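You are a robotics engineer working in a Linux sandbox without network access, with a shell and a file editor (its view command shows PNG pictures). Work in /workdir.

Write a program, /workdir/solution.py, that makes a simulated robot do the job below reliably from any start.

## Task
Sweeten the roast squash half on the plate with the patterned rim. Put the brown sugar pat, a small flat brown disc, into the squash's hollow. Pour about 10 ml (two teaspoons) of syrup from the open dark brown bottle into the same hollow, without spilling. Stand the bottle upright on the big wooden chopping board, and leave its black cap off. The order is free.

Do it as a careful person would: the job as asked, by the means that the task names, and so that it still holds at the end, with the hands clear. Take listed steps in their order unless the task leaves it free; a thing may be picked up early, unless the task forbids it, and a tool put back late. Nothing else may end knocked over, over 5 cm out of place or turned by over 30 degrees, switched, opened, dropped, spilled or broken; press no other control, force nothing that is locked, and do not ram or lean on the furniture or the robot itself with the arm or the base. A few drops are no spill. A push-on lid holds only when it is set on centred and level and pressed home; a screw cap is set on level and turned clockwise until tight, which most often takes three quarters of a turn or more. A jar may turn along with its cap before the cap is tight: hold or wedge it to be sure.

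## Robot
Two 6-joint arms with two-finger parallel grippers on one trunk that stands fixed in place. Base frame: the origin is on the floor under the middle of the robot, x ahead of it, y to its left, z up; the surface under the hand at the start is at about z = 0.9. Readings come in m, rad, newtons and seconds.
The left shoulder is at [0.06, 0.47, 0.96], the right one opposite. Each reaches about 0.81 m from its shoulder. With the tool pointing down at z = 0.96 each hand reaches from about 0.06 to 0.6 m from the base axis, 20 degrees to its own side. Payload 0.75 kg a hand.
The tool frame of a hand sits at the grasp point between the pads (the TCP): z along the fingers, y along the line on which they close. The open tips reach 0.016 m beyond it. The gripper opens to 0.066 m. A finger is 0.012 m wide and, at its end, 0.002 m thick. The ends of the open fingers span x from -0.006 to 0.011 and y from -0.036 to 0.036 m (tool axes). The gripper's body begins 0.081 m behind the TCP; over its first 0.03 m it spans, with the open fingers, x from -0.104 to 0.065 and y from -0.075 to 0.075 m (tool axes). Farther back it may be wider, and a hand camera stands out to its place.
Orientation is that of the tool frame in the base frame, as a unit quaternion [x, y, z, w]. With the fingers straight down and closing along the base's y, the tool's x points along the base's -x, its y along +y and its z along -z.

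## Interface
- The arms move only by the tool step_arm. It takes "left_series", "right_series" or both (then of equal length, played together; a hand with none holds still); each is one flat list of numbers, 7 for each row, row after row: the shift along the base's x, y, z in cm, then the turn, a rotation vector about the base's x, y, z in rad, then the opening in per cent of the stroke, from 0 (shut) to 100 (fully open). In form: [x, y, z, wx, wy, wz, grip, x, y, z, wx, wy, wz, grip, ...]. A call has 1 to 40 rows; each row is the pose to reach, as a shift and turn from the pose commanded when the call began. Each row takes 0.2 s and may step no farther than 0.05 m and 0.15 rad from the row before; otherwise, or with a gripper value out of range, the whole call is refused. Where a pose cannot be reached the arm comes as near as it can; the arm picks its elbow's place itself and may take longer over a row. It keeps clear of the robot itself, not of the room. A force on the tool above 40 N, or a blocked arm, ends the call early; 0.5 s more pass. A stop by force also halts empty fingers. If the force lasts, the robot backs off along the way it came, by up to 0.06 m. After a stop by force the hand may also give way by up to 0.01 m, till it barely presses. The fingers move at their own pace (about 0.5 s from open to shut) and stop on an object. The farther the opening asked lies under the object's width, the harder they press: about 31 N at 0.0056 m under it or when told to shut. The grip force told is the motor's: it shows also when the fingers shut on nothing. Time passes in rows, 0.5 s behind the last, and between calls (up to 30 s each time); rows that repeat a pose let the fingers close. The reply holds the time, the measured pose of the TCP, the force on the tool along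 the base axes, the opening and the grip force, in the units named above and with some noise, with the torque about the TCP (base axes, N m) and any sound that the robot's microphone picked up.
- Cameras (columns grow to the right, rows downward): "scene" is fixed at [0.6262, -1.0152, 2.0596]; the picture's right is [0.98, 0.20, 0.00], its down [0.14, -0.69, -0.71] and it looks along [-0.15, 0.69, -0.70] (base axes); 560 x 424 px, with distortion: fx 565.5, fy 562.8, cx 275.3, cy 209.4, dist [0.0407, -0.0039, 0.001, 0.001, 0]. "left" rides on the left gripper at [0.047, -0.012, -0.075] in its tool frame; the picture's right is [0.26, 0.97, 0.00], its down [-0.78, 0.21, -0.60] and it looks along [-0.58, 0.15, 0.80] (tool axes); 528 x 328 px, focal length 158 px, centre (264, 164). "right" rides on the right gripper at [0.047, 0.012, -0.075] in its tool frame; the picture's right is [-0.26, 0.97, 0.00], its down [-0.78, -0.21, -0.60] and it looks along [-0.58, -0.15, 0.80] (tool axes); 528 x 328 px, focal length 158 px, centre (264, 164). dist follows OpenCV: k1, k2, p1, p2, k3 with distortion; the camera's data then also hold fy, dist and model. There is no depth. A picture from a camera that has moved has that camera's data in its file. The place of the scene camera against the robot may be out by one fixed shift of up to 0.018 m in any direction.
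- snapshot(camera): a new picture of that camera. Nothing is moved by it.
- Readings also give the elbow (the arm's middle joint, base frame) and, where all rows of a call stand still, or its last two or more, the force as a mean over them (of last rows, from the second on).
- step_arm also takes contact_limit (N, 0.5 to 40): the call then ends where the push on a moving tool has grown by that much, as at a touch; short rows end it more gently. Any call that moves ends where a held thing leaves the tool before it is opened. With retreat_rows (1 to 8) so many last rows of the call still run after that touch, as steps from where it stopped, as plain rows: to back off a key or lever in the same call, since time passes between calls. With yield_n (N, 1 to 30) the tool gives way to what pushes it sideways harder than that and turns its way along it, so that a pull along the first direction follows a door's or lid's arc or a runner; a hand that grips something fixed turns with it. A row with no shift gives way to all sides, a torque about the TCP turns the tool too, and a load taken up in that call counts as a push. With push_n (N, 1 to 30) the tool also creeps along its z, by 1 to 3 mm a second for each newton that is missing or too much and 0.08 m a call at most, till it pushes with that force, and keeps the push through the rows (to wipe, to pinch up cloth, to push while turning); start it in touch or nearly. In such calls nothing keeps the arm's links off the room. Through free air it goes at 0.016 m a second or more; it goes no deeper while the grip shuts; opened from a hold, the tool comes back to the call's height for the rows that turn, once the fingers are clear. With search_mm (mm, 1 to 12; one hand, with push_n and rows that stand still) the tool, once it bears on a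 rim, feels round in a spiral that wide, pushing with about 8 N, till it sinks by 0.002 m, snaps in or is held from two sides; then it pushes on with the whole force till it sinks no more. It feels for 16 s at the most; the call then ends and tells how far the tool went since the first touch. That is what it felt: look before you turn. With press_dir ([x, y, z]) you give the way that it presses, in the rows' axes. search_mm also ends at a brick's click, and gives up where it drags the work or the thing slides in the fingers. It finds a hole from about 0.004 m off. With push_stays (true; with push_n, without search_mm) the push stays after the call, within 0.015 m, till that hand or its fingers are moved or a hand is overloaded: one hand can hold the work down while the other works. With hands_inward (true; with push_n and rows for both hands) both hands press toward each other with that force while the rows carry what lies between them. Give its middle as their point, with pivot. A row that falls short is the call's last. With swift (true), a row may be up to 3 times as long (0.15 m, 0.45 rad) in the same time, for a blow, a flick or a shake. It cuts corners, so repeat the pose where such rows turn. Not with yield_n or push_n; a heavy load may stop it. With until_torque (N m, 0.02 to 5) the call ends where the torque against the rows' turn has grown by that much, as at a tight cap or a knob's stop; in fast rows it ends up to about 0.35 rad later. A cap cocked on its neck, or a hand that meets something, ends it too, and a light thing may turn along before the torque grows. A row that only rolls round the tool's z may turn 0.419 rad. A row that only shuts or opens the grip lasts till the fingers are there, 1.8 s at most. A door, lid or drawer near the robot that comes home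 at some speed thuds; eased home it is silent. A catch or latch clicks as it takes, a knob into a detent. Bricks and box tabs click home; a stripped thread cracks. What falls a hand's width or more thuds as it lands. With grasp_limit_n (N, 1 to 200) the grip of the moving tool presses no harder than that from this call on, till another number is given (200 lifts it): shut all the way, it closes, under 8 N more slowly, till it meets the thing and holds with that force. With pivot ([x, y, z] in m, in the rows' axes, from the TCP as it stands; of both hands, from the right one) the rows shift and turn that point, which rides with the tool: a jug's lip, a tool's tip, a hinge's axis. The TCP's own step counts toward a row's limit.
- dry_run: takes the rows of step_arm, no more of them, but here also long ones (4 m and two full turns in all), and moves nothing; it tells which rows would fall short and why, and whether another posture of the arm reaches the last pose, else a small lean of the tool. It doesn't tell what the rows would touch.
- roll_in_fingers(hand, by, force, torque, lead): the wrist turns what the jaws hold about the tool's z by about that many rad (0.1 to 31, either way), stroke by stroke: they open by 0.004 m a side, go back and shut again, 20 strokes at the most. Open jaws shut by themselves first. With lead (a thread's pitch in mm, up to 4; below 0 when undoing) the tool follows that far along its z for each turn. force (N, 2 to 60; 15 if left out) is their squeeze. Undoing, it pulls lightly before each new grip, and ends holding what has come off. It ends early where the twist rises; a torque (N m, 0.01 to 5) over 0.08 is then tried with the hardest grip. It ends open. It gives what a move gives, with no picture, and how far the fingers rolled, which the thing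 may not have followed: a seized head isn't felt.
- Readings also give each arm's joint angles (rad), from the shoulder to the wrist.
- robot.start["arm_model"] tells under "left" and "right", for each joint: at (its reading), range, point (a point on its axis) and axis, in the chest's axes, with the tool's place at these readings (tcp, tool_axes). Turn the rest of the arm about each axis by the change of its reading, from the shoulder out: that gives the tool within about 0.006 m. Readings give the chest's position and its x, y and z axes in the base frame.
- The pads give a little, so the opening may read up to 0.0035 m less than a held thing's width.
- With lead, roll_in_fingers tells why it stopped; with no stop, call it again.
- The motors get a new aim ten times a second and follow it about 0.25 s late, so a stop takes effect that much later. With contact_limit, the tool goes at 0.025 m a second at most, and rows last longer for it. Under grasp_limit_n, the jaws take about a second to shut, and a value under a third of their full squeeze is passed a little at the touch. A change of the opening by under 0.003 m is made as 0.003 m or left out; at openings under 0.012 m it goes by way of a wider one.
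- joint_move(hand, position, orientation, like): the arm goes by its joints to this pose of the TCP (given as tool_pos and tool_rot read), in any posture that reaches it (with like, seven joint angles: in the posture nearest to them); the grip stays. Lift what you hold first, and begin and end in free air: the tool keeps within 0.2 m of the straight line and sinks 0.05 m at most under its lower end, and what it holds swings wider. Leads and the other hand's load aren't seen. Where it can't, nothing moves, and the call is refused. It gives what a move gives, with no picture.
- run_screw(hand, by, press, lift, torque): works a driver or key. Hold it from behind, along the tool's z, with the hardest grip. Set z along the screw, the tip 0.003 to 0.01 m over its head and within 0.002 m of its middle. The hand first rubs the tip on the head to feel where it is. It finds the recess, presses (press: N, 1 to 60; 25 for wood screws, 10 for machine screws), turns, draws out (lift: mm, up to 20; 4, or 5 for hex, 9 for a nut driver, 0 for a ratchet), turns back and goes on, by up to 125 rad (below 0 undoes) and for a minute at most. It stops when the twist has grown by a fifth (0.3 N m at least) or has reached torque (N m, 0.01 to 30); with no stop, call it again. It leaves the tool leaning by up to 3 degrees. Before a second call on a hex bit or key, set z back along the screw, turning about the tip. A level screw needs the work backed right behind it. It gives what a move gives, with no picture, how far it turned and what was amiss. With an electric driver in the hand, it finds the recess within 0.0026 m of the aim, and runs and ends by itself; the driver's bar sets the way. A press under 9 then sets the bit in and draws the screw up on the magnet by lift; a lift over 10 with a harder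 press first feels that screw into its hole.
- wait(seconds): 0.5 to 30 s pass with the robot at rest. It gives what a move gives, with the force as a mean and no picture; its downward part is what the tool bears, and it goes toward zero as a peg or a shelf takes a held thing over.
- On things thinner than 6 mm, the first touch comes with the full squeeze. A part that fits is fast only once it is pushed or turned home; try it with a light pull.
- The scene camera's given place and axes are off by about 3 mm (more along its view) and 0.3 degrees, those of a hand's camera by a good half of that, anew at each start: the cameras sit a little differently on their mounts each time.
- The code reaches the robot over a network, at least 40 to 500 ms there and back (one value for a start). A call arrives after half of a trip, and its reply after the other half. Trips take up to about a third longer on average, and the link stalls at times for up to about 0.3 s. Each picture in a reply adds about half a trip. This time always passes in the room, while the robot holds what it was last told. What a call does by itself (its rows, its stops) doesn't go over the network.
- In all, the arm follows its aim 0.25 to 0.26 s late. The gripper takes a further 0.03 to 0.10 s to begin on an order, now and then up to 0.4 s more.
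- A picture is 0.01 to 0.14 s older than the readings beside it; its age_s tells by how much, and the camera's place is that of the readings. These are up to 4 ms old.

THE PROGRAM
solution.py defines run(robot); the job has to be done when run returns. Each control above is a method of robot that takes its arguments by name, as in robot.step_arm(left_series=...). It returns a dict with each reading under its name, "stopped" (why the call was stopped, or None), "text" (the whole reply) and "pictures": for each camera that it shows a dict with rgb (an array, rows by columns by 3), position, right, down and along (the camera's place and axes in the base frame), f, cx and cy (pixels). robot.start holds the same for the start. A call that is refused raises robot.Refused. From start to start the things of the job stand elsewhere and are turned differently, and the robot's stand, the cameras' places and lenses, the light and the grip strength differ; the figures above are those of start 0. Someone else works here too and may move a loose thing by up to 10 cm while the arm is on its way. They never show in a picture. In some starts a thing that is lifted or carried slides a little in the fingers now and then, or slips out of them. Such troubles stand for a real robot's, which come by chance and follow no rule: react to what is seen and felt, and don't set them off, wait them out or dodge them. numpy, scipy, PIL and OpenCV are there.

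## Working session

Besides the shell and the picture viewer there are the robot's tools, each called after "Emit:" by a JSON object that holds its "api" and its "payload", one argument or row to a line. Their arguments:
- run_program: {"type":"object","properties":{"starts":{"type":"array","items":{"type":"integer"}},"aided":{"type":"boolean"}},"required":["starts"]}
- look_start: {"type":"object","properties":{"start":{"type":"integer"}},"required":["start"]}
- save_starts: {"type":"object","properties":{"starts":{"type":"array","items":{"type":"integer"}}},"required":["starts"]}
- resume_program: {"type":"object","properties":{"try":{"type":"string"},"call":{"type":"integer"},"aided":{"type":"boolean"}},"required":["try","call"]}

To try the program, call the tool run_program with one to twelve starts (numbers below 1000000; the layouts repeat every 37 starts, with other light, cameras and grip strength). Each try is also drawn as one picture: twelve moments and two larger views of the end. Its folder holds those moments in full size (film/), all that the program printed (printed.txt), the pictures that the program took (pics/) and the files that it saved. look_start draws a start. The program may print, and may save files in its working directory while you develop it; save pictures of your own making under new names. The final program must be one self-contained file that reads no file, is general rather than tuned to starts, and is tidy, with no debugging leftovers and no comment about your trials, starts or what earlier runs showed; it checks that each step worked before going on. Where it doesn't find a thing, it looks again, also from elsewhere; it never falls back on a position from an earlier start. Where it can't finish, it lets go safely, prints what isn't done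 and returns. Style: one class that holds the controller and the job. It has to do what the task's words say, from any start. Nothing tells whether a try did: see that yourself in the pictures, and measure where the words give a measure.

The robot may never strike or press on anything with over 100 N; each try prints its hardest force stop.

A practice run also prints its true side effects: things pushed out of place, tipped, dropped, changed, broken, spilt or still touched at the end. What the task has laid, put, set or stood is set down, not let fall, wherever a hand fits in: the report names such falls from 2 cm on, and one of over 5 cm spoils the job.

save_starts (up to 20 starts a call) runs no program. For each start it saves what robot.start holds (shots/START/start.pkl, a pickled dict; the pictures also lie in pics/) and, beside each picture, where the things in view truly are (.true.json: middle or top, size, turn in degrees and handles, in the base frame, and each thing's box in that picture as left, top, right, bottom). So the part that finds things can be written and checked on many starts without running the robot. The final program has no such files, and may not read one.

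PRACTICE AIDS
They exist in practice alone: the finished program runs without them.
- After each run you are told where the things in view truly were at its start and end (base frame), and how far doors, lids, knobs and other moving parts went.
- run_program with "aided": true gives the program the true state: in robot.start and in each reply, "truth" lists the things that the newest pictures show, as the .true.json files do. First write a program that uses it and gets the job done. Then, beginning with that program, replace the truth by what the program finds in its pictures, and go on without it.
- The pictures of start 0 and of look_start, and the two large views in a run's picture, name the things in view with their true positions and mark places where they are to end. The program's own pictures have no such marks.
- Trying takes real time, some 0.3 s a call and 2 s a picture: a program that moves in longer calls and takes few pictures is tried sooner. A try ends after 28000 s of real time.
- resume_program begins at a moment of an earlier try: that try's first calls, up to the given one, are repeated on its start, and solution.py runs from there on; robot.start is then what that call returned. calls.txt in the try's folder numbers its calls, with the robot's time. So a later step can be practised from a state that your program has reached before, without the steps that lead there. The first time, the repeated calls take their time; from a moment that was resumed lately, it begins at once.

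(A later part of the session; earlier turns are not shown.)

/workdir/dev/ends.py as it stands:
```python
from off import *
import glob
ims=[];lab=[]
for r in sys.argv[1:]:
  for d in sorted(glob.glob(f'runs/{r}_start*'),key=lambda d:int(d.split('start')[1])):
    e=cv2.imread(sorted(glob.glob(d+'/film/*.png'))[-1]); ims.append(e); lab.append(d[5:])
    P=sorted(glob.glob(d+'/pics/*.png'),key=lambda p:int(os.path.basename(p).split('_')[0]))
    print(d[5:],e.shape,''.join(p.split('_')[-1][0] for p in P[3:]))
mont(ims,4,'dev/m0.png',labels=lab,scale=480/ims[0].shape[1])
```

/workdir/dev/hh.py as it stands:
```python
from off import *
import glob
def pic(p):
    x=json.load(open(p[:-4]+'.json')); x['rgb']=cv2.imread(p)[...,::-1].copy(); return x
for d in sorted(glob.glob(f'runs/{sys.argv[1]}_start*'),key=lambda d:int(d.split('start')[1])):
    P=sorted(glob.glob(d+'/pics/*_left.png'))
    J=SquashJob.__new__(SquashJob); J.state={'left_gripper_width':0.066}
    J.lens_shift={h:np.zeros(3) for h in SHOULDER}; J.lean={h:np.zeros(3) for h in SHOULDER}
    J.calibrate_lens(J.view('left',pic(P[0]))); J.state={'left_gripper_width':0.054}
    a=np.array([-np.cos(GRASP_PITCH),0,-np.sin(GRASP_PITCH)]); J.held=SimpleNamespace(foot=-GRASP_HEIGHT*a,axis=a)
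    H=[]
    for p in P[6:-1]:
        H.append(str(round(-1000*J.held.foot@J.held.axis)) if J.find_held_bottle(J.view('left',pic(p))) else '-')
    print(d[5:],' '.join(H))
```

View /workdir/dev/m0.png

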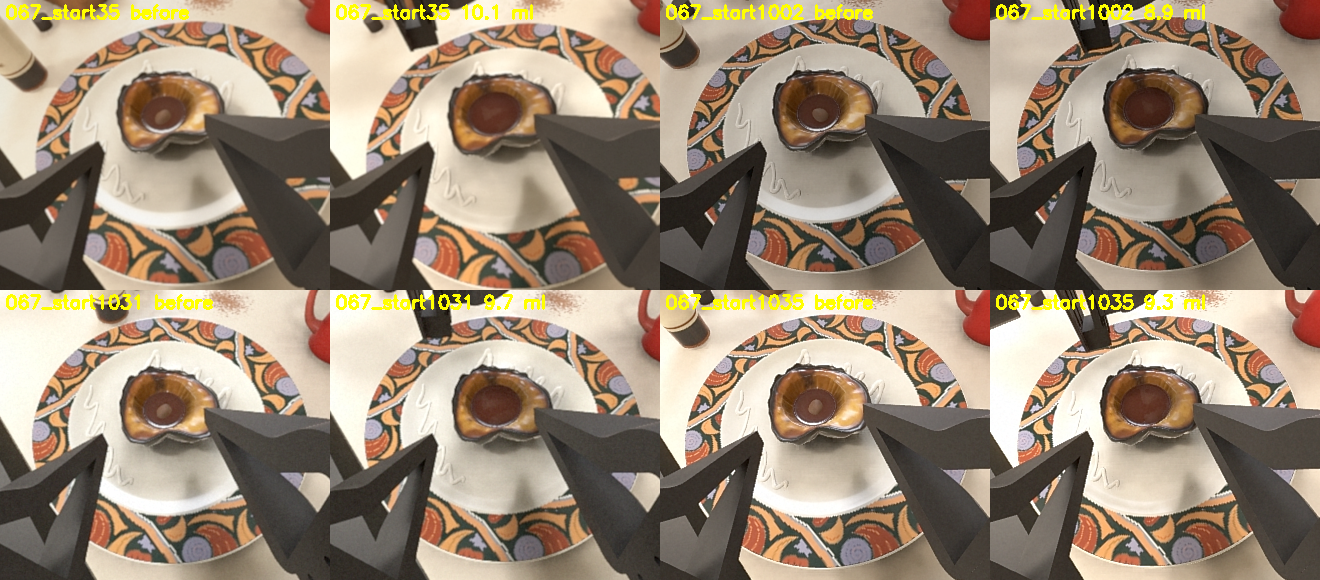

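Emit:
{"api": "run_program", "payload": {
  "starts": [370001,370040,370079,370118,370157,370196,370235,370274,370313,370352,370391,370430]
}}

```text
start 370001: the program ran to its end; ended at 202 s after 161 calls; force stops 0; side effects: none; picture: runs/068_start370001/film.png
truly, at the start (base frame, m): brown sugar pat middle [0.285, -0.331, 0.905], turned -13.0 degrees; squash top [0.41, -0.1, 0.919], turned -90.0 degrees; maple syrup bottle middle [0.35, 0.217, 0.975], turned 178.0 degrees; roast squash half middle [0.406, -0.107, 0.927], turned -90.0 degrees; butcher block board middle [0.774, 0.433, 0.919], turned -90.0 degrees; patterned plate middle [0.41, -0.1, 0.913], turned -90.0 degrees; syrup bottle cap middle [0.45, 0.25, 0.909], turned -90.0 degrees; steel vanilla cup middle [0.615, 0.182, 0.953], turned -90.0 degrees; mug middle [0.66, -0.16, 0.947], turned 110.0 degrees
truly, at the end (base frame, m): squash top [0.41, -0.1, 0.919], turned -90.0 degrees; maple syrup bottle middle [0.716, 0.468, 1.013], turned -134.0 degrees; roast squash half middle [0.406, -0.107, 0.927], turned -90.0 degrees; butcher block board middle [0.774, 0.433, 0.919], turned -90.0 degrees; spice grater middle [0.576, 0.525, 0.947], turned -93.0 degrees; syrup bottle cap middle [0.45, 0.25, 0.909], turned -90.0 degrees; cinnamon stick middle [0.603, 0.337, 0.942], turned -148.0 degrees; patterned plate middle [0.41, -0.1, 0.913], turned -90.0 degrees
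truly, parts that move: top baking cabinet drawer slides from 0 (shut) to 475 (open) mm: 0 at the start, 0 to 0 on the way, 0 at the end; second baking cabinet drawer slides from 0 (shut) to 475 (open) mm: 0 at the start, 0 to 0 on the way, 0 at the end; dial turns from 0 (shut) to 355 (open) degrees: 0 at the start, 0 to 0 on the way, 0 at the end; kitchen scale tare button slides from 0 (shut) to 2 (open) mm: -0 at the start, -0 to -0 on the way, -0 at the end; mill crank turns from 0 (shut) to 360 (open) degrees: 0 at the start, 0 to 0 on the way, 0 at the end; pepper mill plunger slides from 0 (shut) to 16 (open) mm: -0 at the start, -0 to -0 on the way, -0 at the end

start 370040: the program ran to its end; ended at 212 s after 148 calls; force stops 0; side effects: none; picture: runs/068_start370040/film.png
truly, at the start (base frame, m): brown sugar pat middle [0.259, -0.376, 0.905], turned -138.0 degrees; squash top [0.41, -0.15, 0.919], turned -90.0 degrees; maple syrup bottle middle [0.378, 0.108, 0.975], turned 90.0 degrees; roast squash half middle [0.406, -0.157, 0.927], turned -90.0 degrees; butcher block board middle [0.782, 0.398, 0.919], turned 85.0 degrees; patterned plate middle [0.41, -0.15, 0.913], turned -90.0 degrees; syrup bottle cap middle [0.45, 0.2, 0.909], turned -90.0 degrees; sign card middle [0.595, 0.271, 0.938], turned 84.0 degrees
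truly, at the end (base frame, m): squash top [0.41, -0.15, 0.919], turned -90.0 degrees; maple syrup bottle middle [0.69, 0.202, 1.013], turned 117.0 degrees; roast squash half middle [0.406, -0.157, 0.927], turned -90.0 degrees; butcher block board middle [0.782, 0.398, 0.919], turned 85.0 degrees; pepper mill plunger middle [0.587, 0.428, 1.13], slid to -0.0 (shut 0.0, open 0.016); pepper mill barrel middle [0.587, 0.428, 1.064], turned 85.0 degrees; mill crank middle [0.629, 0.393, 1.061], turned to 0.0 degrees (shut 0.0, open 360.0); steel pepper mill middle [0.587, 0.428, 0.982], turned 85.0 degrees; patterned plate middle [0.41, -0.15, 0.913], turned -90.0 degrees; mill hatch middle [0.65, 0.399, 1.016], turned to 0.0 degrees (shut 0.0, open 40.0); chrome crank mill middle [0.647, 0.423, 0.995], turned 7.0 degrees; syrup bottle cap middle [0.45, 0.2, 0.909], turned -90.0 degrees; sign card middle [0.595, 0.271, 0.938], turned 84.0 degrees; cinnamon stick middle [0.613, 0.674, 0.942], turned 79.0 degrees; cinnamon stick middle [0.632, 0.669, 0.942], turned 84.0 degrees; cinnamon stick middle [0.65, 0.665, 0.942], turned 89.0 degrees
truly, parts that move: pepper mill plunger slides from 0 (shut) to 16 (open) mm: -0 at the start, -0 to -0 on the way, -0 at the end; mill crank turns from 0 (shut) to 360 (open) degrees: 0 at the start, 0 to 0 on the way, 0 at the end; mill hatch turns from 0 (shut) to 40 (open) degrees: 0 at the start, 0 to 0 on the way, 0 at the end; top baking cabinet drawer slides from 0 (shut) to 475 (open) mm: 0 at the start, 0 to 0 on the way, 0 at the end; second baking cabinet drawer slides from 0 (shut) to 475 (open) mm: 0 at the start, 0 to 0 on the way, 0 at the end; dial turns from 0 (shut) to 355 (open) degrees: 0 at the start, 0 to 0 on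 the way, 0 at the end; kitchen scale tare button slides from 0 (shut) to 2 (open) mm: -0 at the start, -0 to -0 on the way, -0 at the end

start 370079: the program ran to its end; ended at 198 s after 162 calls; force stops 0; side effects: none; picture: runs/068_start370079/film.png
truly, at the start (base frame, m): brown sugar pat middle [0.446, -0.347, 0.905], turned -149.0 degrees; squash top [0.41, -0.05, 0.919], turned -90.0 degrees; maple syrup bottle middle [0.455, 0.193, 0.975], turned 116.0 degrees; roast squash half middle [0.406, -0.057, 0.927], turned -90.0 degrees; butcher block board middle [0.739, 0.483, 0.919], turned 91.0 degrees; patterned plate middle [0.41, -0.05, 0.913], turned -90.0 degrees; syrup bottle cap middle [0.45, 0.3, 0.909], turned -90.0 degrees; sign card middle [0.566, 0.338, 0.938], turned 90.0 degrees; pepper mill plunger middle [0.542, 0.493, 1.13], slid to -0.0 (shut 0.0, open 0.016); pepper mill barrel middle [0.542, 0.493, 1.064], turned 91.0 degrees; mill crank middle [0.587, 0.463, 1.061], turned to 0.0 degrees (shut 0.0, open 360.0); steel pepper mill middle [0.542, 0.493, 0.982], turned 91.0 degrees; mug middle [0.66, -0.11, 0.947], turned 110.0 degrees; mill hatch middle [0.607, 0.471, 1.016], turned to 0.0 degrees (shut 0.0, open 40.0)
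truly, at the end (base frame, m): squash top [0.409, -0.052, 0.919], turned -91.0 degrees; maple syrup bottle middle [0.699, 0.303, 1.013], turned 135.0 degrees; roast squash half middle [0.405, -0.059, 0.927], turned -91.0 degrees; butcher block board middle [0.739, 0.483, 0.919], turned 91.0 degrees; pepper mill plunger middle [0.542, 0.493, 1.13], slid to -0.0 (shut 0.0, open 0.016); pepper mill barrel middle [0.542, 0.493, 1.064], turned 91.0 degrees; mill crank middle [0.587, 0.463, 1.061], turned to 0.0 degrees (shut 0.0, open 360.0); steel pepper mill middle [0.542, 0.493, 0.982], turned 91.0 degrees; mill hatch middle [0.607, 0.471, 1.016], turned to 0.0 degrees (shut 0.0, open 40.0); chrome crank mill middle [0.602, 0.495, 0.995], turned 13.0 degrees; syrup bottle cap middle [0.45, 0.3, 0.909], turned -90.0 degrees; sign card middle [0.566, 0.338, 0.938], turned 90.0 degrees; cinnamon stick middle [0.543, 0.741, 0.942], turned 85.0 degrees; cinnamon stick middle [0.562, 0.738, 0.942], turned 90.0 degrees; cinnamon stick middle [0.581, 0.736, 0.942], turned 95.0 degrees; patterned plate middle [0.41, -0.05, 0.913], turned -90.0 degrees
truly, parts that move: pepper mill plunger slides from 0 (shut) to 16 (open) mm: -0 at the start, -0 to -0 on the way, -0 at the end; mill crank turns from 0 (shut) to 360 (open) degrees: 0 at the start, 0 to 0 on the way, 0 at the end; mill hatch turns from 0 (shut) to 40 (open) degrees: 0 at the start, 0 to 0 on the way, 0 at the end; top baking cabinet drawer slides from 0 (shut) to 475 (open) mm: 0 at the start, 0 to 0 on the way, 0 at the end; dial turns from 0 (shut) to 355 (open) degrees: 0 at the start, 0 to 0 on the way, 0 at the end; kitchen scale tare button slides from 0 (shut) to 2 (open) mm: -0 at the start, -0 to -0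 on the way, -0 at the end

start 370118: the program ran to its end; ended at 225 s after 157 calls; force stops 0; side effects: none; picture: runs/068_start370118/film.png
truly, at the start (base frame, m): brown sugar pat middle [0.402, -0.37, 0.905], turned 97.0 degrees; squash top [0.41, -0.05, 0.919], turned -90.0 degrees; maple syrup bottle middle [0.444, 0.171, 0.975], turned -58.0 degrees; roast squash half middle [0.406, -0.057, 0.927], turned -90.0 degrees; butcher block board middle [0.774, 0.483, 0.919], turned -90.0 degrees; patterned plate middle [0.41, -0.05, 0.913], turned -90.0 degrees; syrup bottle cap middle [0.45, 0.3, 0.909], turned -90.0 degrees; steel vanilla cup middle [0.615, 0.232, 0.953], turned -90.0 degrees; mug middle [0.66, -0.11, 0.947], turned 110.0 degrees
truly, at the end (base frame, m): squash top [0.408, -0.051, 0.919], turned -90.0 degrees; maple syrup bottle middle [0.717, 0.505, 1.013], turned -17.0 degrees; roast squash half middle [0.405, -0.058, 0.927], turned -90.0 degrees; butcher block board middle [0.774, 0.483, 0.919], turned -90.0 degrees; syrup bottle cap middle [0.45, 0.3, 0.909], turned -90.0 degrees; spice grater middle [0.576, 0.575, 0.947], turned -93.0 degrees; cinnamon stick middle [0.603, 0.387, 0.942], turned -148.0 degrees; steel vanilla cup middle [0.615, 0.232, 0.953], turned -90.0 degrees; patterned plate middle [0.41, -0.05, 0.913], turned -90.0 degrees
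truly, parts that move: top baking cabinet drawer slides from 0 (shut) to 475 (open) mm: 0 at the start, 0 to 0 on the way, 0 at the end; toaster oven door turns from 0 (shut) to 88 (open) degrees: -0 at the start, -0 to -0 on the way, -0 at the end; third baking cabinet drawer slides from 0 (shut) to 475 (open) mm: 0 at the start, 0 to 0 on the way, 0 at the end; dial turns from 0 (shut) to 355 (open) degrees: 0 at the start, 0 to 0 on the way, 0 at the end; mill crank turns from 0 (shut) to 360 (open) degrees: 0 at the start, 0 to 0 on the way, 0 at the end; pepper mill plunger slides from 0 (shut) to 16 (open) mm: -0 at the start, -0 to -0 on the way, -0 at the end

start 370157: the program ran to its end; ended at 234 s after 172 calls; force stops 0; side effects: none; picture: runs/068_start370157/film.png
truly, at the start (base frame, m): brown sugar pat middle [0.366, -0.347, 0.905], turned -93.0 degrees; squash top [0.41, -0.1, 0.919], turned -90.0 degrees; maple syrup bottle middle [0.367, 0.224, 0.975], turned 52.0 degrees; roast squash half middle [0.406, -0.107, 0.927], turned -90.0 degrees; butcher block board middle [0.774, 0.433, 0.919], turned -90.0 degrees; patterned plate middle [0.41, -0.1, 0.913], turned -90.0 degrees; syrup bottle cap middle [0.45, 0.25, 0.909], turned -90.0 degrees; steel vanilla cup middle [0.615, 0.182, 0.953], turned -90.0 degrees; mug middle [0.66, -0.16, 0.947], turned 110.0 degrees
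truly, at the end (base frame, m): squash top [0.409, -0.1, 0.919], turned -90.0 degrees; maple syrup bottle middle [0.712, 0.482, 1.013], turned 91.0 degrees; roast squash half middle [0.405, -0.108, 0.927], turned -90.0 degrees; butcher block board middle [0.774, 0.433, 0.919], turned -90.0 degrees; spice grater middle [0.576, 0.525, 0.947], turned -93.0 degrees; syrup bottle cap middle [0.45, 0.25, 0.909], turned -90.0 degrees; cinnamon stick middle [0.603, 0.337, 0.942], turned -148.0 degrees; patterned plate middle [0.41, -0.1, 0.913], turned -90.0 degrees
truly, parts that move: top baking cabinet drawer slides from 0 (shut) to 475 (open) mm: 0 at the start, 0 to 0 on the way, 0 at the end; second baking cabinet drawer slides from 0 (shut) to 475 (open) mm: 0 at the start, 0 to 0 on the way, 0 at the end; dial turns from 0 (shut) to 355 (open) degrees: 0 at the start, 0 to 0 on the way, 0 at the end; kitchen scale tare button slides from 0 (shut) to 2 (open) mm: -0 at the start, -0 to -0 on the way, -0 at the end; mill crank turns from 0 (shut) to 360 (open) degrees: 0 at the start, 0 to 0 on the way, 0 at the end; pepper mill plunger slides from 0 (shut) to 16 (open) mm: -0 at the start, -0 to -0 on the way, -0 at the end; mill hatch turns from 0 (shut) to 40 (open) degrees: 0 at the start, 0 to 0 on the way, 0 at the end

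start 370196: the program ran to its end; ended at 253 s after 159 calls; force stops 0; side effects: none; picture: runs/068_start370196/film.png
truly, at the start (base frame, m): brown sugar pat middle [0.331, -0.325, 0.905], turned -87.0 degrees; squash top [0.41, -0.1, 0.919], turned -90.0 degrees; maple syrup bottle middle [0.387, 0.111, 0.975], turned -24.0 degrees; roast squash half middle [0.406, -0.107, 0.927], turned -90.0 degrees; butcher block board middle [0.809, 0.446, 0.919], turned 87.0 degrees; patterned plate middle [0.41, -0.1, 0.913], turned -90.0 degrees; syrup bottle cap middle [0.45, 0.25, 0.909], turned -90.0 degrees; mug middle [0.66, -0.16, 0.947], turned 110.0 degrees
truly, at the end (base frame, m): squash top [0.41, -0.1, 0.919], turned -90.0 degrees; maple syrup bottle middle [0.708, 0.255, 1.013], turned 5.0 degrees; roast squash half middle [0.406, -0.107, 0.927], turned -90.0 degrees; butcher block board middle [0.809, 0.446, 0.919], turned 87.0 degrees; pepper mill plunger middle [0.613, 0.47, 1.13], slid to -0.0 (shut 0.0, open 0.016); pepper mill barrel middle [0.613, 0.47, 1.064], turned 87.0 degrees; mill crank middle [0.656, 0.437, 1.061], turned to 0.0 degrees (shut 0.0, open 360.0); steel pepper mill middle [0.613, 0.47, 0.982], turned 87.0 degrees; syrup bottle cap middle [0.45, 0.25, 0.909], turned -90.0 degrees; mill hatch middle [0.677, 0.443, 1.016], turned to 0.0 degrees (shut 0.0, open 40.0); chrome crank mill middle [0.673, 0.467, 0.995], turned 9.0 degrees; patterned plate middle [0.41, -0.1, 0.913], turned -90.0 degrees; sign card middle [0.626, 0.313, 0.938], turned 86.0 degrees; top baking cabinet drawer middle [0.477, -0.47, 0.779], slid to 0.0 (shut 0.0, open 0.475)
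truly, parts that move: pepper mill plunger slides from 0 (shut) to 16 (open) mm: -0 at the start, -0 to -0 on the way, -0 at the end; mill crank turns from 0 (shut) to 360 (open) degrees: 0 at the start, 0 to 0 on the way, 0 at the end; mill hatch turns from 0 (shut) to 40 (open) degrees: 0 at the start, 0 to 0 on the way, 0 at the end; top baking cabinet drawer slides from 0 (shut) to 475 (open) mm: 0 at the start, 0 to 0 on the way, 0 at the end; dial turns from 0 (shut) to 355 (open) degrees: 0 at the start, 0 to 0 on the way, 0 at the end; kitchen scale tare button slides from 0 (shut) to 2 (open) mm: -0 at the start, -0 to -0 on the way, -0 at the end

start 370235: the program ran to its end; ended at 208 s after 172 calls; force stops 0; side effects: none; picture: runs/068_start370235/film.png
truly, at the start (base frame, m): brown sugar pat middle [0.486, -0.265, 0.905], turned 72.0 degrees; squash top [0.41, -0.05, 0.919], turned -90.0 degrees; maple syrup bottle middle [0.371, 0.22, 0.975], turned -165.0 degrees; roast squash half middle [0.406, -0.057, 0.927], turned -90.0 degrees; butcher block board middle [0.787, 0.448, 0.919], turned 180.0 degrees; patterned plate middle [0.41, -0.05, 0.913], turned -90.0 degrees; syrup bottle cap middle [0.45, 0.3, 0.909], turned -90.0 degrees; cinnamon stick middle [0.525, 0.257, 0.942], turned 174.0 degrees; cinnamon stick middle [0.528, 0.276, 0.942], turned 179.0 degrees; cinnamon stick middle [0.531, 0.295, 0.942], turned -176.0 degrees; whole nutmeg middle [0.529, 0.356, 0.949], turned 168.0 degrees; nutmeg dish middle [0.529, 0.368, 0.949], turned 180.0 degrees; whole nutmeg middle [0.529, 0.38, 0.949], turned -172.0 degrees; tasting spoon middle [0.532, 0.493, 0.945], turned -87.0 degrees; mug middle [0.66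, -0.11, 0.947], turned 110.0 degrees
truly, at the end (base frame, m): squash top [0.41, -0.05, 0.919], turned -90.0 degrees; maple syrup bottle middle [0.68, 0.452, 1.013], turned -126.0 degrees; roast squash half middle [0.406, -0.057, 0.927], turned -90.0 degrees; butcher block board middle [0.787, 0.448, 0.919], turned 180.0 degrees; tasting spoon middle [0.532, 0.493, 0.945], turned -87.0 degrees; whole nutmeg middle [0.529, 0.38, 0.949], turned -172.0 degrees; nutmeg dish middle [0.529, 0.368, 0.949], turned 180.0 degrees; whole nutmeg middle [0.529, 0.356, 0.949], turned 168.0 degrees; steel vanilla cup middle [0.537, 0.608, 0.953], turned 180.0 degrees; syrup bottle cap middle [0.45, 0.3, 0.909], turned -90.0 degrees; cinnamon stick middle [0.531, 0.295, 0.942], turned -176.0 degrees; cinnamon stick middle [0.528, 0.276, 0.942], turned 179.0 degrees; cinnamon stick middle [0.525, 0.257, 0.942], turned 174.0 degrees; patterned plate middle [0.41, -0.05, 0.913], turned -90.0 degrees; cinnamon stick middle [0.691, 0.62, 0.942], turned 122.0 degrees
truly, parts that move: top baking cabinet drawer slides from 0 (shut) to 475 (open) mm: 0 at the start, 0 to 0 on the way, 0 at the end; dial turns from 0 (shut) to 355 (open) degrees: 0 at the start, 0 to 0 on the way, 0 at the end; pepper mill plunger slides from 0 (shut) to 16 (open) mm: -0 at the start, -0 to -0 on the way, -0 at the end; mill crank turns from 0 (shut) to 360 (open) degrees: 0 at the start, 0 to 0 on the way, 0 at the end; mill hatch turns from 0 (shut) to 40 (open) degrees: 0 at the start, 0 to 0 on the way, 0 at the end

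start 370274: the program ran to its end; ended at 229 s after 166 calls; force stops 0; side effects: none; picture: runs/068_start370274/film.png
truly, at the start (base frame, m): brown sugar pat middle [0.318, -0.444, 0.905], turned -70.0 degrees; squash top [0.41, -0.15, 0.919], turned -90.0 degrees; maple syrup bottle middle [0.432, 0.124, 0.975], turned 66.0 degrees; roast squash half middle [0.406, -0.157, 0.927], turned -90.0 degrees; butcher block board middle [0.819, 0.409, 0.919], turned 176.0 degrees; patterned plate middle [0.41, -0.15, 0.913], turned -90.0 degrees; syrup bottle cap middle [0.45, 0.2, 0.909], turned -90.0 degrees; cinnamon stick middle [0.546, 0.235, 0.942], turned 170.0 degrees; cinnamon stick middle [0.55, 0.254, 0.942], turned 175.0 degrees; cinnamon stick middle [0.554, 0.272, 0.942], turned -180.0 degrees; mug middle [0.66, -0.21, 0.947], turned 110.0 degrees; whole nutmeg middle [0.555, 0.333, 0.949], turned 164.0 degrees; nutmeg dish middle [0.556, 0.345, 0.949], turned 176.0 degrees; whole nutmeg middle [0.557, 0.357, 0.949], turned -176.0 degrees
truly, at the end (base frame, m): squash top [0.409, -0.15, 0.919], turned -91.0 degrees; maple syrup bottle middle [0.706, 0.464, 1.013], turned 109.0 degrees; roast squash half middle [0.405, -0.157, 0.927], turned -91.0 degrees; butcher block board middle [0.819, 0.409, 0.919], turned 176.0 degrees; tasting spoon middle [0.568, 0.47, 0.945], turned -91.0 degrees; whole nutmeg middle [0.557, 0.357, 0.949], turned -176.0 degrees; nutmeg dish middle [0.556, 0.345, 0.949], turned 176.0 degrees; whole nutmeg middle [0.555, 0.333, 0.949], turned 164.0 degrees; steel vanilla cup middle [0.579, 0.584, 0.953], turned 176.0 degrees; patterned plate middle [0.41, -0.15, 0.913], turned -90.0 degrees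; cinnamon stick middle [0.554, 0.272, 0.942], turned -180.0 degrees; cinnamon stick middle [0.55, 0.254, 0.942], turned 175.0 degrees; cinnamon stick middle [0.546, 0.235, 0.942], turned 170.0 degrees; syrup bottle cap middle [0.45, 0.2, 0.909], turned -90.0 degrees; top baking cabinet drawer middle [0.477, -0.52, 0.779], slid to 0.0 (shut 0.0, open 0.475)
truly, parts that move: top baking cabinet drawer slides from 0 (shut) to 475 (open) mm: 0 at the start, 0 to 0 on the way, 0 at the end; dial turns from 0 (shut) to 355 (open) degrees: 0 at the start, 0 to 0 on the way, 0 at the end; kitchen scale tare button slides from 0 (shut) to 2 (open) mm: -0 at the start, -0 to -0 on the way, -0 at the end; pepper mill plunger slides from 0 (shut) to 16 (open) mm: -0 at the start, -0 to -0 on the way, -0 at the end; mill crank turns from 0 (shut) to 360 (open) degrees: 0 at the start, 0 to 0 on the way, 0 at the end; mill hatch turns from 0 (shut) to 40 (open) degrees: 0 at the start, 0 to 0 on the way, 0 at the end

start 370313: the program ran to its end; ended at 248 s after 177 calls; force stops 0; side effects: none; picture: runs/068_start370313/film.png
truly, at the start (base frame, m): brown sugar pat middle [0.321, -0.317, 0.905], turned 50.0 degrees; squash top [0.41, 0.0, 0.919], turned -90.0 degrees; maple syrup bottle middle [0.427, 0.267, 0.975], turned 152.0 degrees; roast squash half middle [0.406, -0.007, 0.927], turned -90.0 degrees; butcher block board middle [0.774, 0.533, 0.919], turned -90.0 degrees; patterned plate middle [0.41, 0.0, 0.913], turned -90.0 degrees; syrup bottle cap middle [0.45, 0.35, 0.909], turned -90.0 degrees; steel vanilla cup middle [0.615, 0.282, 0.953], turned -90.0 degrees; mug middle [0.66, -0.06, 0.947], turned 110.0 degrees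; cinnamon stick middle [0.603, 0.437, 0.942], turned -148.0 degrees
truly, at the end (base frame, m): squash top [0.408, -0.003, 0.919], turned -91.0 degrees; maple syrup bottle middle [0.717, 0.563, 1.013], turned -171.0 degrees; roast squash half middle [0.404, -0.01, 0.927], turned -91.0 degrees; butcher block board middle [0.774, 0.533, 0.919], turned -90.0 degrees; syrup bottle cap middle [0.45, 0.35, 0.909], turned -90.0 degrees; cinnamon stick middle [0.603, 0.437, 0.942], turned -148.0 degrees; spice grater middle [0.577, 0.625, 0.947], turned -93.0 degrees; steel vanilla cup middle [0.615, 0.282, 0.953], turned -90.0 degrees; top baking cabinet drawer middle [0.477, -0.37, 0.779], slid to 0.0 (shut 0.0, open 0.475)
truly, parts that move: top baking cabinet drawer slides from 0 (shut) to 475 (open) mm: 0 at the start, 0 to 0 on the way, 0 at the end; second baking cabinet drawer slides from 0 (shut) to 475 (open) mm: 0 at the start, 0 to 0 on the way, 0 at the end; dial turns from 0 (shut) to 355 (open) degrees: 0 at the start, 0 to 0 on the way, 0 at the end; mill crank turns from 0 (shut) to 360 (open) degrees: 0 at the start, 0 to 0 on the way, 0 at the end; pepper mill plunger slides from 0 (shut) to 16 (open) mm: -0 at the start, -0 to -0 on the way, -0 at the end; mill hatch turns from 0 (shut) to 40 (open) degrees: 0 at the start, 0 to 0 on the way, 0 at the end

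start 370352: the program ran to its end; ended at 245 s after 155 calls; force stops 0; side effects: none; picture: runs/068_start370352/film.png
truly, at the start (base frame, m): brown sugar pat middle [0.303, -0.321, 0.905], turned 86.0 degrees; squash top [0.41, -0.05, 0.919], turned -90.0 degrees; maple syrup bottle middle [0.478, 0.167, 0.975], turned 85.0 degrees; roast squash half middle [0.406, -0.057, 0.927], turned -90.0 degrees; butcher block board middle [0.774, 0.483, 0.919], turned -90.0 degrees; patterned plate middle [0.41, -0.05, 0.913], turned -90.0 degrees; syrup bottle cap middle [0.45, 0.3, 0.909], turned -90.0 degrees; steel vanilla cup middle [0.615, 0.232, 0.953], turned -90.0 degrees; cinnamon stick middle [0.603, 0.387, 0.942], turned -148.0 degrees; mug middle [0.66, -0.11, 0.947], turned 110.0 degrees
truly, at the end (base frame, m): squash top [0.409, -0.05, 0.919], turned -90.0 degrees; maple syrup bottle middle [0.713, 0.473, 1.013], turned 122.0 degrees; roast squash half middle [0.405, -0.058, 0.927], turned -90.0 degrees; butcher block board middle [0.774, 0.483, 0.919], turned -90.0 degrees; syrup bottle cap middle [0.45, 0.3, 0.909], turned -90.0 degrees; spice grater middle [0.576, 0.575, 0.947], turned -93.0 degrees; cinnamon stick middle [0.603, 0.387, 0.942], turned -148.0 degrees; top baking cabinet drawer middle [0.477, -0.42, 0.779], slid to 0.0 (shut 0.0, open 0.475); steel vanilla cup middle [0.615, 0.232, 0.953], turned -90.0 degrees; patterned plate middle [0.41, -0.05, 0.913], turned -90.0 degrees
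truly, parts that move: top baking cabinet drawer slides from 0 (shut) to 475 (open) mm: 0 at the start, 0 to 0 on the way, 0 at the end; dial turns from 0 (shut) to 355 (open) degrees: 0 at the start, 0 to 0 on the way, 0 at the end; kitchen scale tare button slides from 0 (shut) to 2 (open) mm: -0 at the start, -0 to -0 on the way, -0 at the end; mill crank turns from 0 (shut) to 360 (open) degrees: 0 at the start, 0 to 0 on the way, 0 at the end; pepper mill plunger slides from 0 (shut) to 16 (open) mm: -0 at the start, -0 to -0 on the way, -0 at the end

start 370391: the program ran to its end; ended at 236 s after 164 calls; force stops 0; side effects: none; picture: runs/068_start370391/film.png
truly, at the start (base frame, m): brown sugar pat middle [0.434, -0.433, 0.905], turned 70.0 degrees; squash top [0.41, -0.15, 0.919], turned -90.0 degrees; maple syrup bottle middle [0.376, 0.174, 0.975], turned 88.0 degrees; roast squash half middle [0.406, -0.157, 0.927], turned -90.0 degrees; butcher block board middle [0.774, 0.383, 0.919], turned -90.0 degrees; patterned plate middle [0.41, -0.15, 0.913], turned -90.0 degrees; syrup bottle cap middle [0.45, 0.2, 0.909], turned -90.0 degrees; steel vanilla cup middle [0.615, 0.132, 0.953], turned -90.0 degrees; cinnamon stick middle [0.603, 0.287, 0.942], turned -148.0 degrees
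truly, at the end (base frame, m): squash top [0.41, -0.15, 0.919], turned -90.0 degrees; maple syrup bottle middle [0.712, 0.393, 1.013], turned 125.0 degrees; roast squash half middle [0.406, -0.157, 0.927], turned -90.0 degrees; butcher block board middle [0.774, 0.383, 0.919], turned -90.0 degrees; spice grater middle [0.576, 0.475, 0.947], turned -93.0 degrees; patterned plate middle [0.41, -0.15, 0.913], turned -90.0 degrees; cinnamon stick middle [0.603, 0.287, 0.942], turned -148.0 degrees; syrup bottle cap middle [0.45, 0.2, 0.909], turned -90.0 degrees
truly, parts that move: top baking cabinet drawer slides from 0 (shut) to 475 (open) mm: 0 at the start, 0 to 0 on the way, 0 at the end; toaster oven door turns from 0 (shut) to 88 (open) degrees: -0 at the start, -0 to -0 on the way, -0 at the end; dial turns from 0 (shut) to 355 (open) degrees: 0 at the start, 0 to 0 on the way, 0 at the end; kitchen scale tare button slides from 0 (shut) to 2 (open) mm: -0 at the start, -0 to -0 on the way, -0 at the end; mill crank turns from 0 (shut) to 360 (open) degrees: 0 at the start, 0 to 0 on the way, 0 at the end; pepper mill plunger slides from 0 (shut) to 16 (open) mm: -0 at the start, -0 to -0 on the way, -0 at the end

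start 370430: the program ran to its end; ended at 258 s after 154 calls; force stops 0; side effects: none; picture: runs/068_start370430/film.png
truly, at the start (base frame, m): brown sugar pat middle [0.277, -0.345, 0.905], turned 93.0 degrees; squash top [0.41, -0.05, 0.919], turned -90.0 degrees; maple syrup bottle middle [0.38, 0.224, 0.975], turned -155.0 degrees; roast squash half middle [0.406, -0.057, 0.927], turned -90.0 degrees; butcher block board middle [0.786, 0.504, 0.919], turned 87.0 degrees; patterned plate middle [0.41, -0.05, 0.913], turned -90.0 degrees; syrup bottle cap middle [0.45, 0.3, 0.909], turned -90.0 degrees; mug middle [0.66, -0.11, 0.947], turned 110.0 degrees
truly, at the end (base frame, m): squash top [0.407, -0.052, 0.919], turned -90.0 degrees; maple syrup bottle middle [0.728, 0.348, 1.013], turned -125.0 degrees; roast squash half middle [0.403, -0.059, 0.927], turned -90.0 degrees; butcher block board middle [0.786, 0.504, 0.919], turned 87.0 degrees; pepper mill plunger middle [0.59, 0.526, 1.13], slid to -0.0 (shut 0.0, open 0.016); pepper mill barrel middle [0.59, 0.526, 1.064], turned 87.0 degrees; mill crank middle [0.633, 0.493, 1.061], turned to 0.0 degrees (shut 0.0, open 360.0); steel pepper mill middle [0.59, 0.526, 0.982], turned 87.0 degrees; syrup bottle cap middle [0.45, 0.3, 0.909], turned -90.0 degrees; mill hatch middle [0.654, 0.5, 1.016], turned to 0.0 degrees (shut 0.0, open 40.0); chrome crank mill middle [0.65, 0.524, 0.995], turned 9.0 degrees; sign card middle [0.604, 0.369, 0.938], turned 87.0 degrees; top baking cabinet drawer middle [0.477, -0.42, 0.779], slid to 0.0 (shut 0.0, open 0.475); patterned plate middle [0.41, -0.05, 0.913], turned -90.0 degrees
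truly, parts that move: pepper mill plunger slides from 0 (shut) to 16 (open) mm: -0 at the start, -0 to -0 on the way, -0 at the end; mill crank turns from 0 (shut) to 360 (open) degrees: 0 at the start, 0 to 0 on the way, 0 at the end; mill hatch turns from 0 (shut) to 40 (open) degrees: 0 at the start, 0 to 0 on the way, 0 at the end; top baking cabinet drawer slides from 0 (shut) to 475 (open) mm: 0 at the start, 0 to 0 on the way, 0 at the end; second baking cabinet drawer slides from 0 (shut) to 475 (open) mm: 0 at the start, 0 to 0 on the way, 0 at the end; dial turns from 0 (shut) to 355 (open) degrees: 0 at the start, 0 to 0 on the way, 0 at the end; kitchen scale tare button slides from 0 (shut) to 2 (open) mm: -0 at the start, -0 to -0 on the way, -0 at the end
```

```bash
cd /workdir; python3 dev/ends.py 068; cp dev/m0.png dev/m1.png; python3 dev/ev.py 068; python3 dev/hh.py 068
```

```text
068_start370001 (400, 640, 3) ssrrrrrrrrrrlsllllllrllrlrlrlrlrlrlrlrlrlrlrlrlrlrlrlrlrlrslll
068_start370040 (400, 640, 3) ssrrrrrrrrlsllllllrllrlrlrlrlrlrlrlrlrlrlrlrlrlrlrlrlrslll
068_start370079 (400, 640, 3) ssrrrrrrrrrlslllllllrllrlrlrlrlrlrlrlrlrlrlrlrlrlrlrlrlrlrslll
068_start370118 (400, 640, 3) ssrrrrrrrrrlsllllllrllrlrlrlrlrlrlrlrlrlrlrlrlrlrlrlrlrlrlrslll
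068_start370157 (400, 640, 3) ssrrrrrrrrrrrlslllllllrllrlrlrlrlrlrlrlrlrlrlrlrlrlrlrlrlrlrlrslll
068_start370196 (400, 640, 3) ssrrrrrrrrlsllllllrllrlrlrlrlrlrlrlrlrlrlrlrlrlrlrlrlrlrlrslll
068_start370235 (400, 640, 3) ssrrrrrrrrrrrrlslllllllrllrlrlrlrlrlrlrlrlrlrlrlrlrlrlrlrlrlrlrslll
068_start370274 (400, 640, 3) ssrrrrrrrrrlsllllllrllrlrlrlrlrlrlrlrlrlrlrlrlrlrlrlrlrlrlrslll
068_start370313 (400, 640, 3) ssrrrrrrrrlsllllslllllllrllrlrlrlrlrlrlrlrlrlrlrlrlrlrlrlrlrlrlrslll
068_start370352 (400, 640, 3) ssrrrrrrrrrrrlsllllllrllrlrlrlrlrlrlrlrlrlrlrlrlrlrlrlrlrslll
068_start370391 (400, 640, 3) ssrrrrrrrrrrlsllllllrllrlrlrlrlrlrlrlrlrlrlrlrlrlrlrlrlrlrslll
068_start370430 (400, 640, 3) ssrrrrrrrrlsllllllrllrlrlrlrlrlrlrlrlrlrlrlrlrlrlrlrlrlrslll
068_start370001 '' True dry 3.9 ml: 0.7 2.8 4.7 6.7 9.2 9.1
068_start370040 '' True dry 3.6 ml: 0.9 3.2 5.1 7.1 9.7 9.7
068_start370079 '' True dry 3.8 ml: 0.7 2.8 4.8 6.9 9.0 9.0
  no plate in the scene picture; hand camera at [ 0.307  -0.3022  1.2704] finds [ 0.40007061 -0.04466306  0.90103674]
068_start370118 '' True dry 3.6 ml: 1.3 3.3 5.3 7.7 9.8 9.8
068_start370157 '' True dry 4.1 ml: 1.8 3.7 6.2 7.7 10.4 9.9
068_start370196 '' True dry 3.8 ml: 2.4 4.7 6.4 8.6 10.0 10.1
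068_start370235 '' True dry 3.6 ml: 0.7 2.6 4.7 6.9 8.8 8.8
068_start370274 '' True dry 3.8 ml: 1.6 3.1 5.2 6.9 9.5 9.7
068_start370313 '' True dry 4.0 ml: 2.1 3.4 5.6 7.9 9.8 9.9
068_start370352 '' True dry 3.6 ml: 0.5 2.3 3.9 6.6 8.7 9.1
068_start370391 '' True dry 3.9 ml: 1.0 2.9 5.3 7.0 9.2 9.4
068_start370430 '' True dry 3.7 ml: 1.8 3.3 5.3 7.8 9.6 9.6
068_start370001 61 60 69 68 68 73 73 73 73 73 73 73 73 73 73 73 73 73 73 73 73 83 83
068_start370040 62 62 62 62 62 62 62 62 62 62 62 62 62 62 62 62 62 62 62 62 62 62
068_start370079 61 63 63 63 63 63 63 63 63 63 63 63 63 63 63 63 63 63 63 63 63 63 63 63
068_start370118 62 62 62 62 62 62 63 63 63 63 62 62 62 62 62 63 63 62 62 62 62 62 63 63
068_start370157 62 61 61 61 61 61 61 61 61 61 61 61 61 61 61 61 61 61 61 61 61 61 61 61 61
068_start370196 62 62 62 62 62 62 62 62 62 62 62 62 62 62 62 62 62 62 62 62 62 62 62 62
068_start370235 64 61 61 61 61 61 61 61 61 61 61 61 61 61 61 61 61 61 61 61 61 61 61 62 61
068_start370274 61 61 61 61 61 61 61 61 61 61 61 61 61 61 61 61 61 61 61 61 61 61 61 61
068_start370313 - - - - 62 62 62 62 62 62 62 62 62 62 62 62 62 62 62 62 62 62 62 63 64 64 64 68 68
068_start370352 62 62 62 62 62 62 62 62 62 62 62 62 62 62 62 62 62 62 62 62 62 62
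068_start370391 62 62 62 62 62 62 62 62 62 62 62 62 62 62 62 62 62 62 62 62 62 62 62
068_start370430 61 62 62 62 62 63 63 63 63 63 63 63 63 63 63 63 63 63 63 63 63 68 68
```

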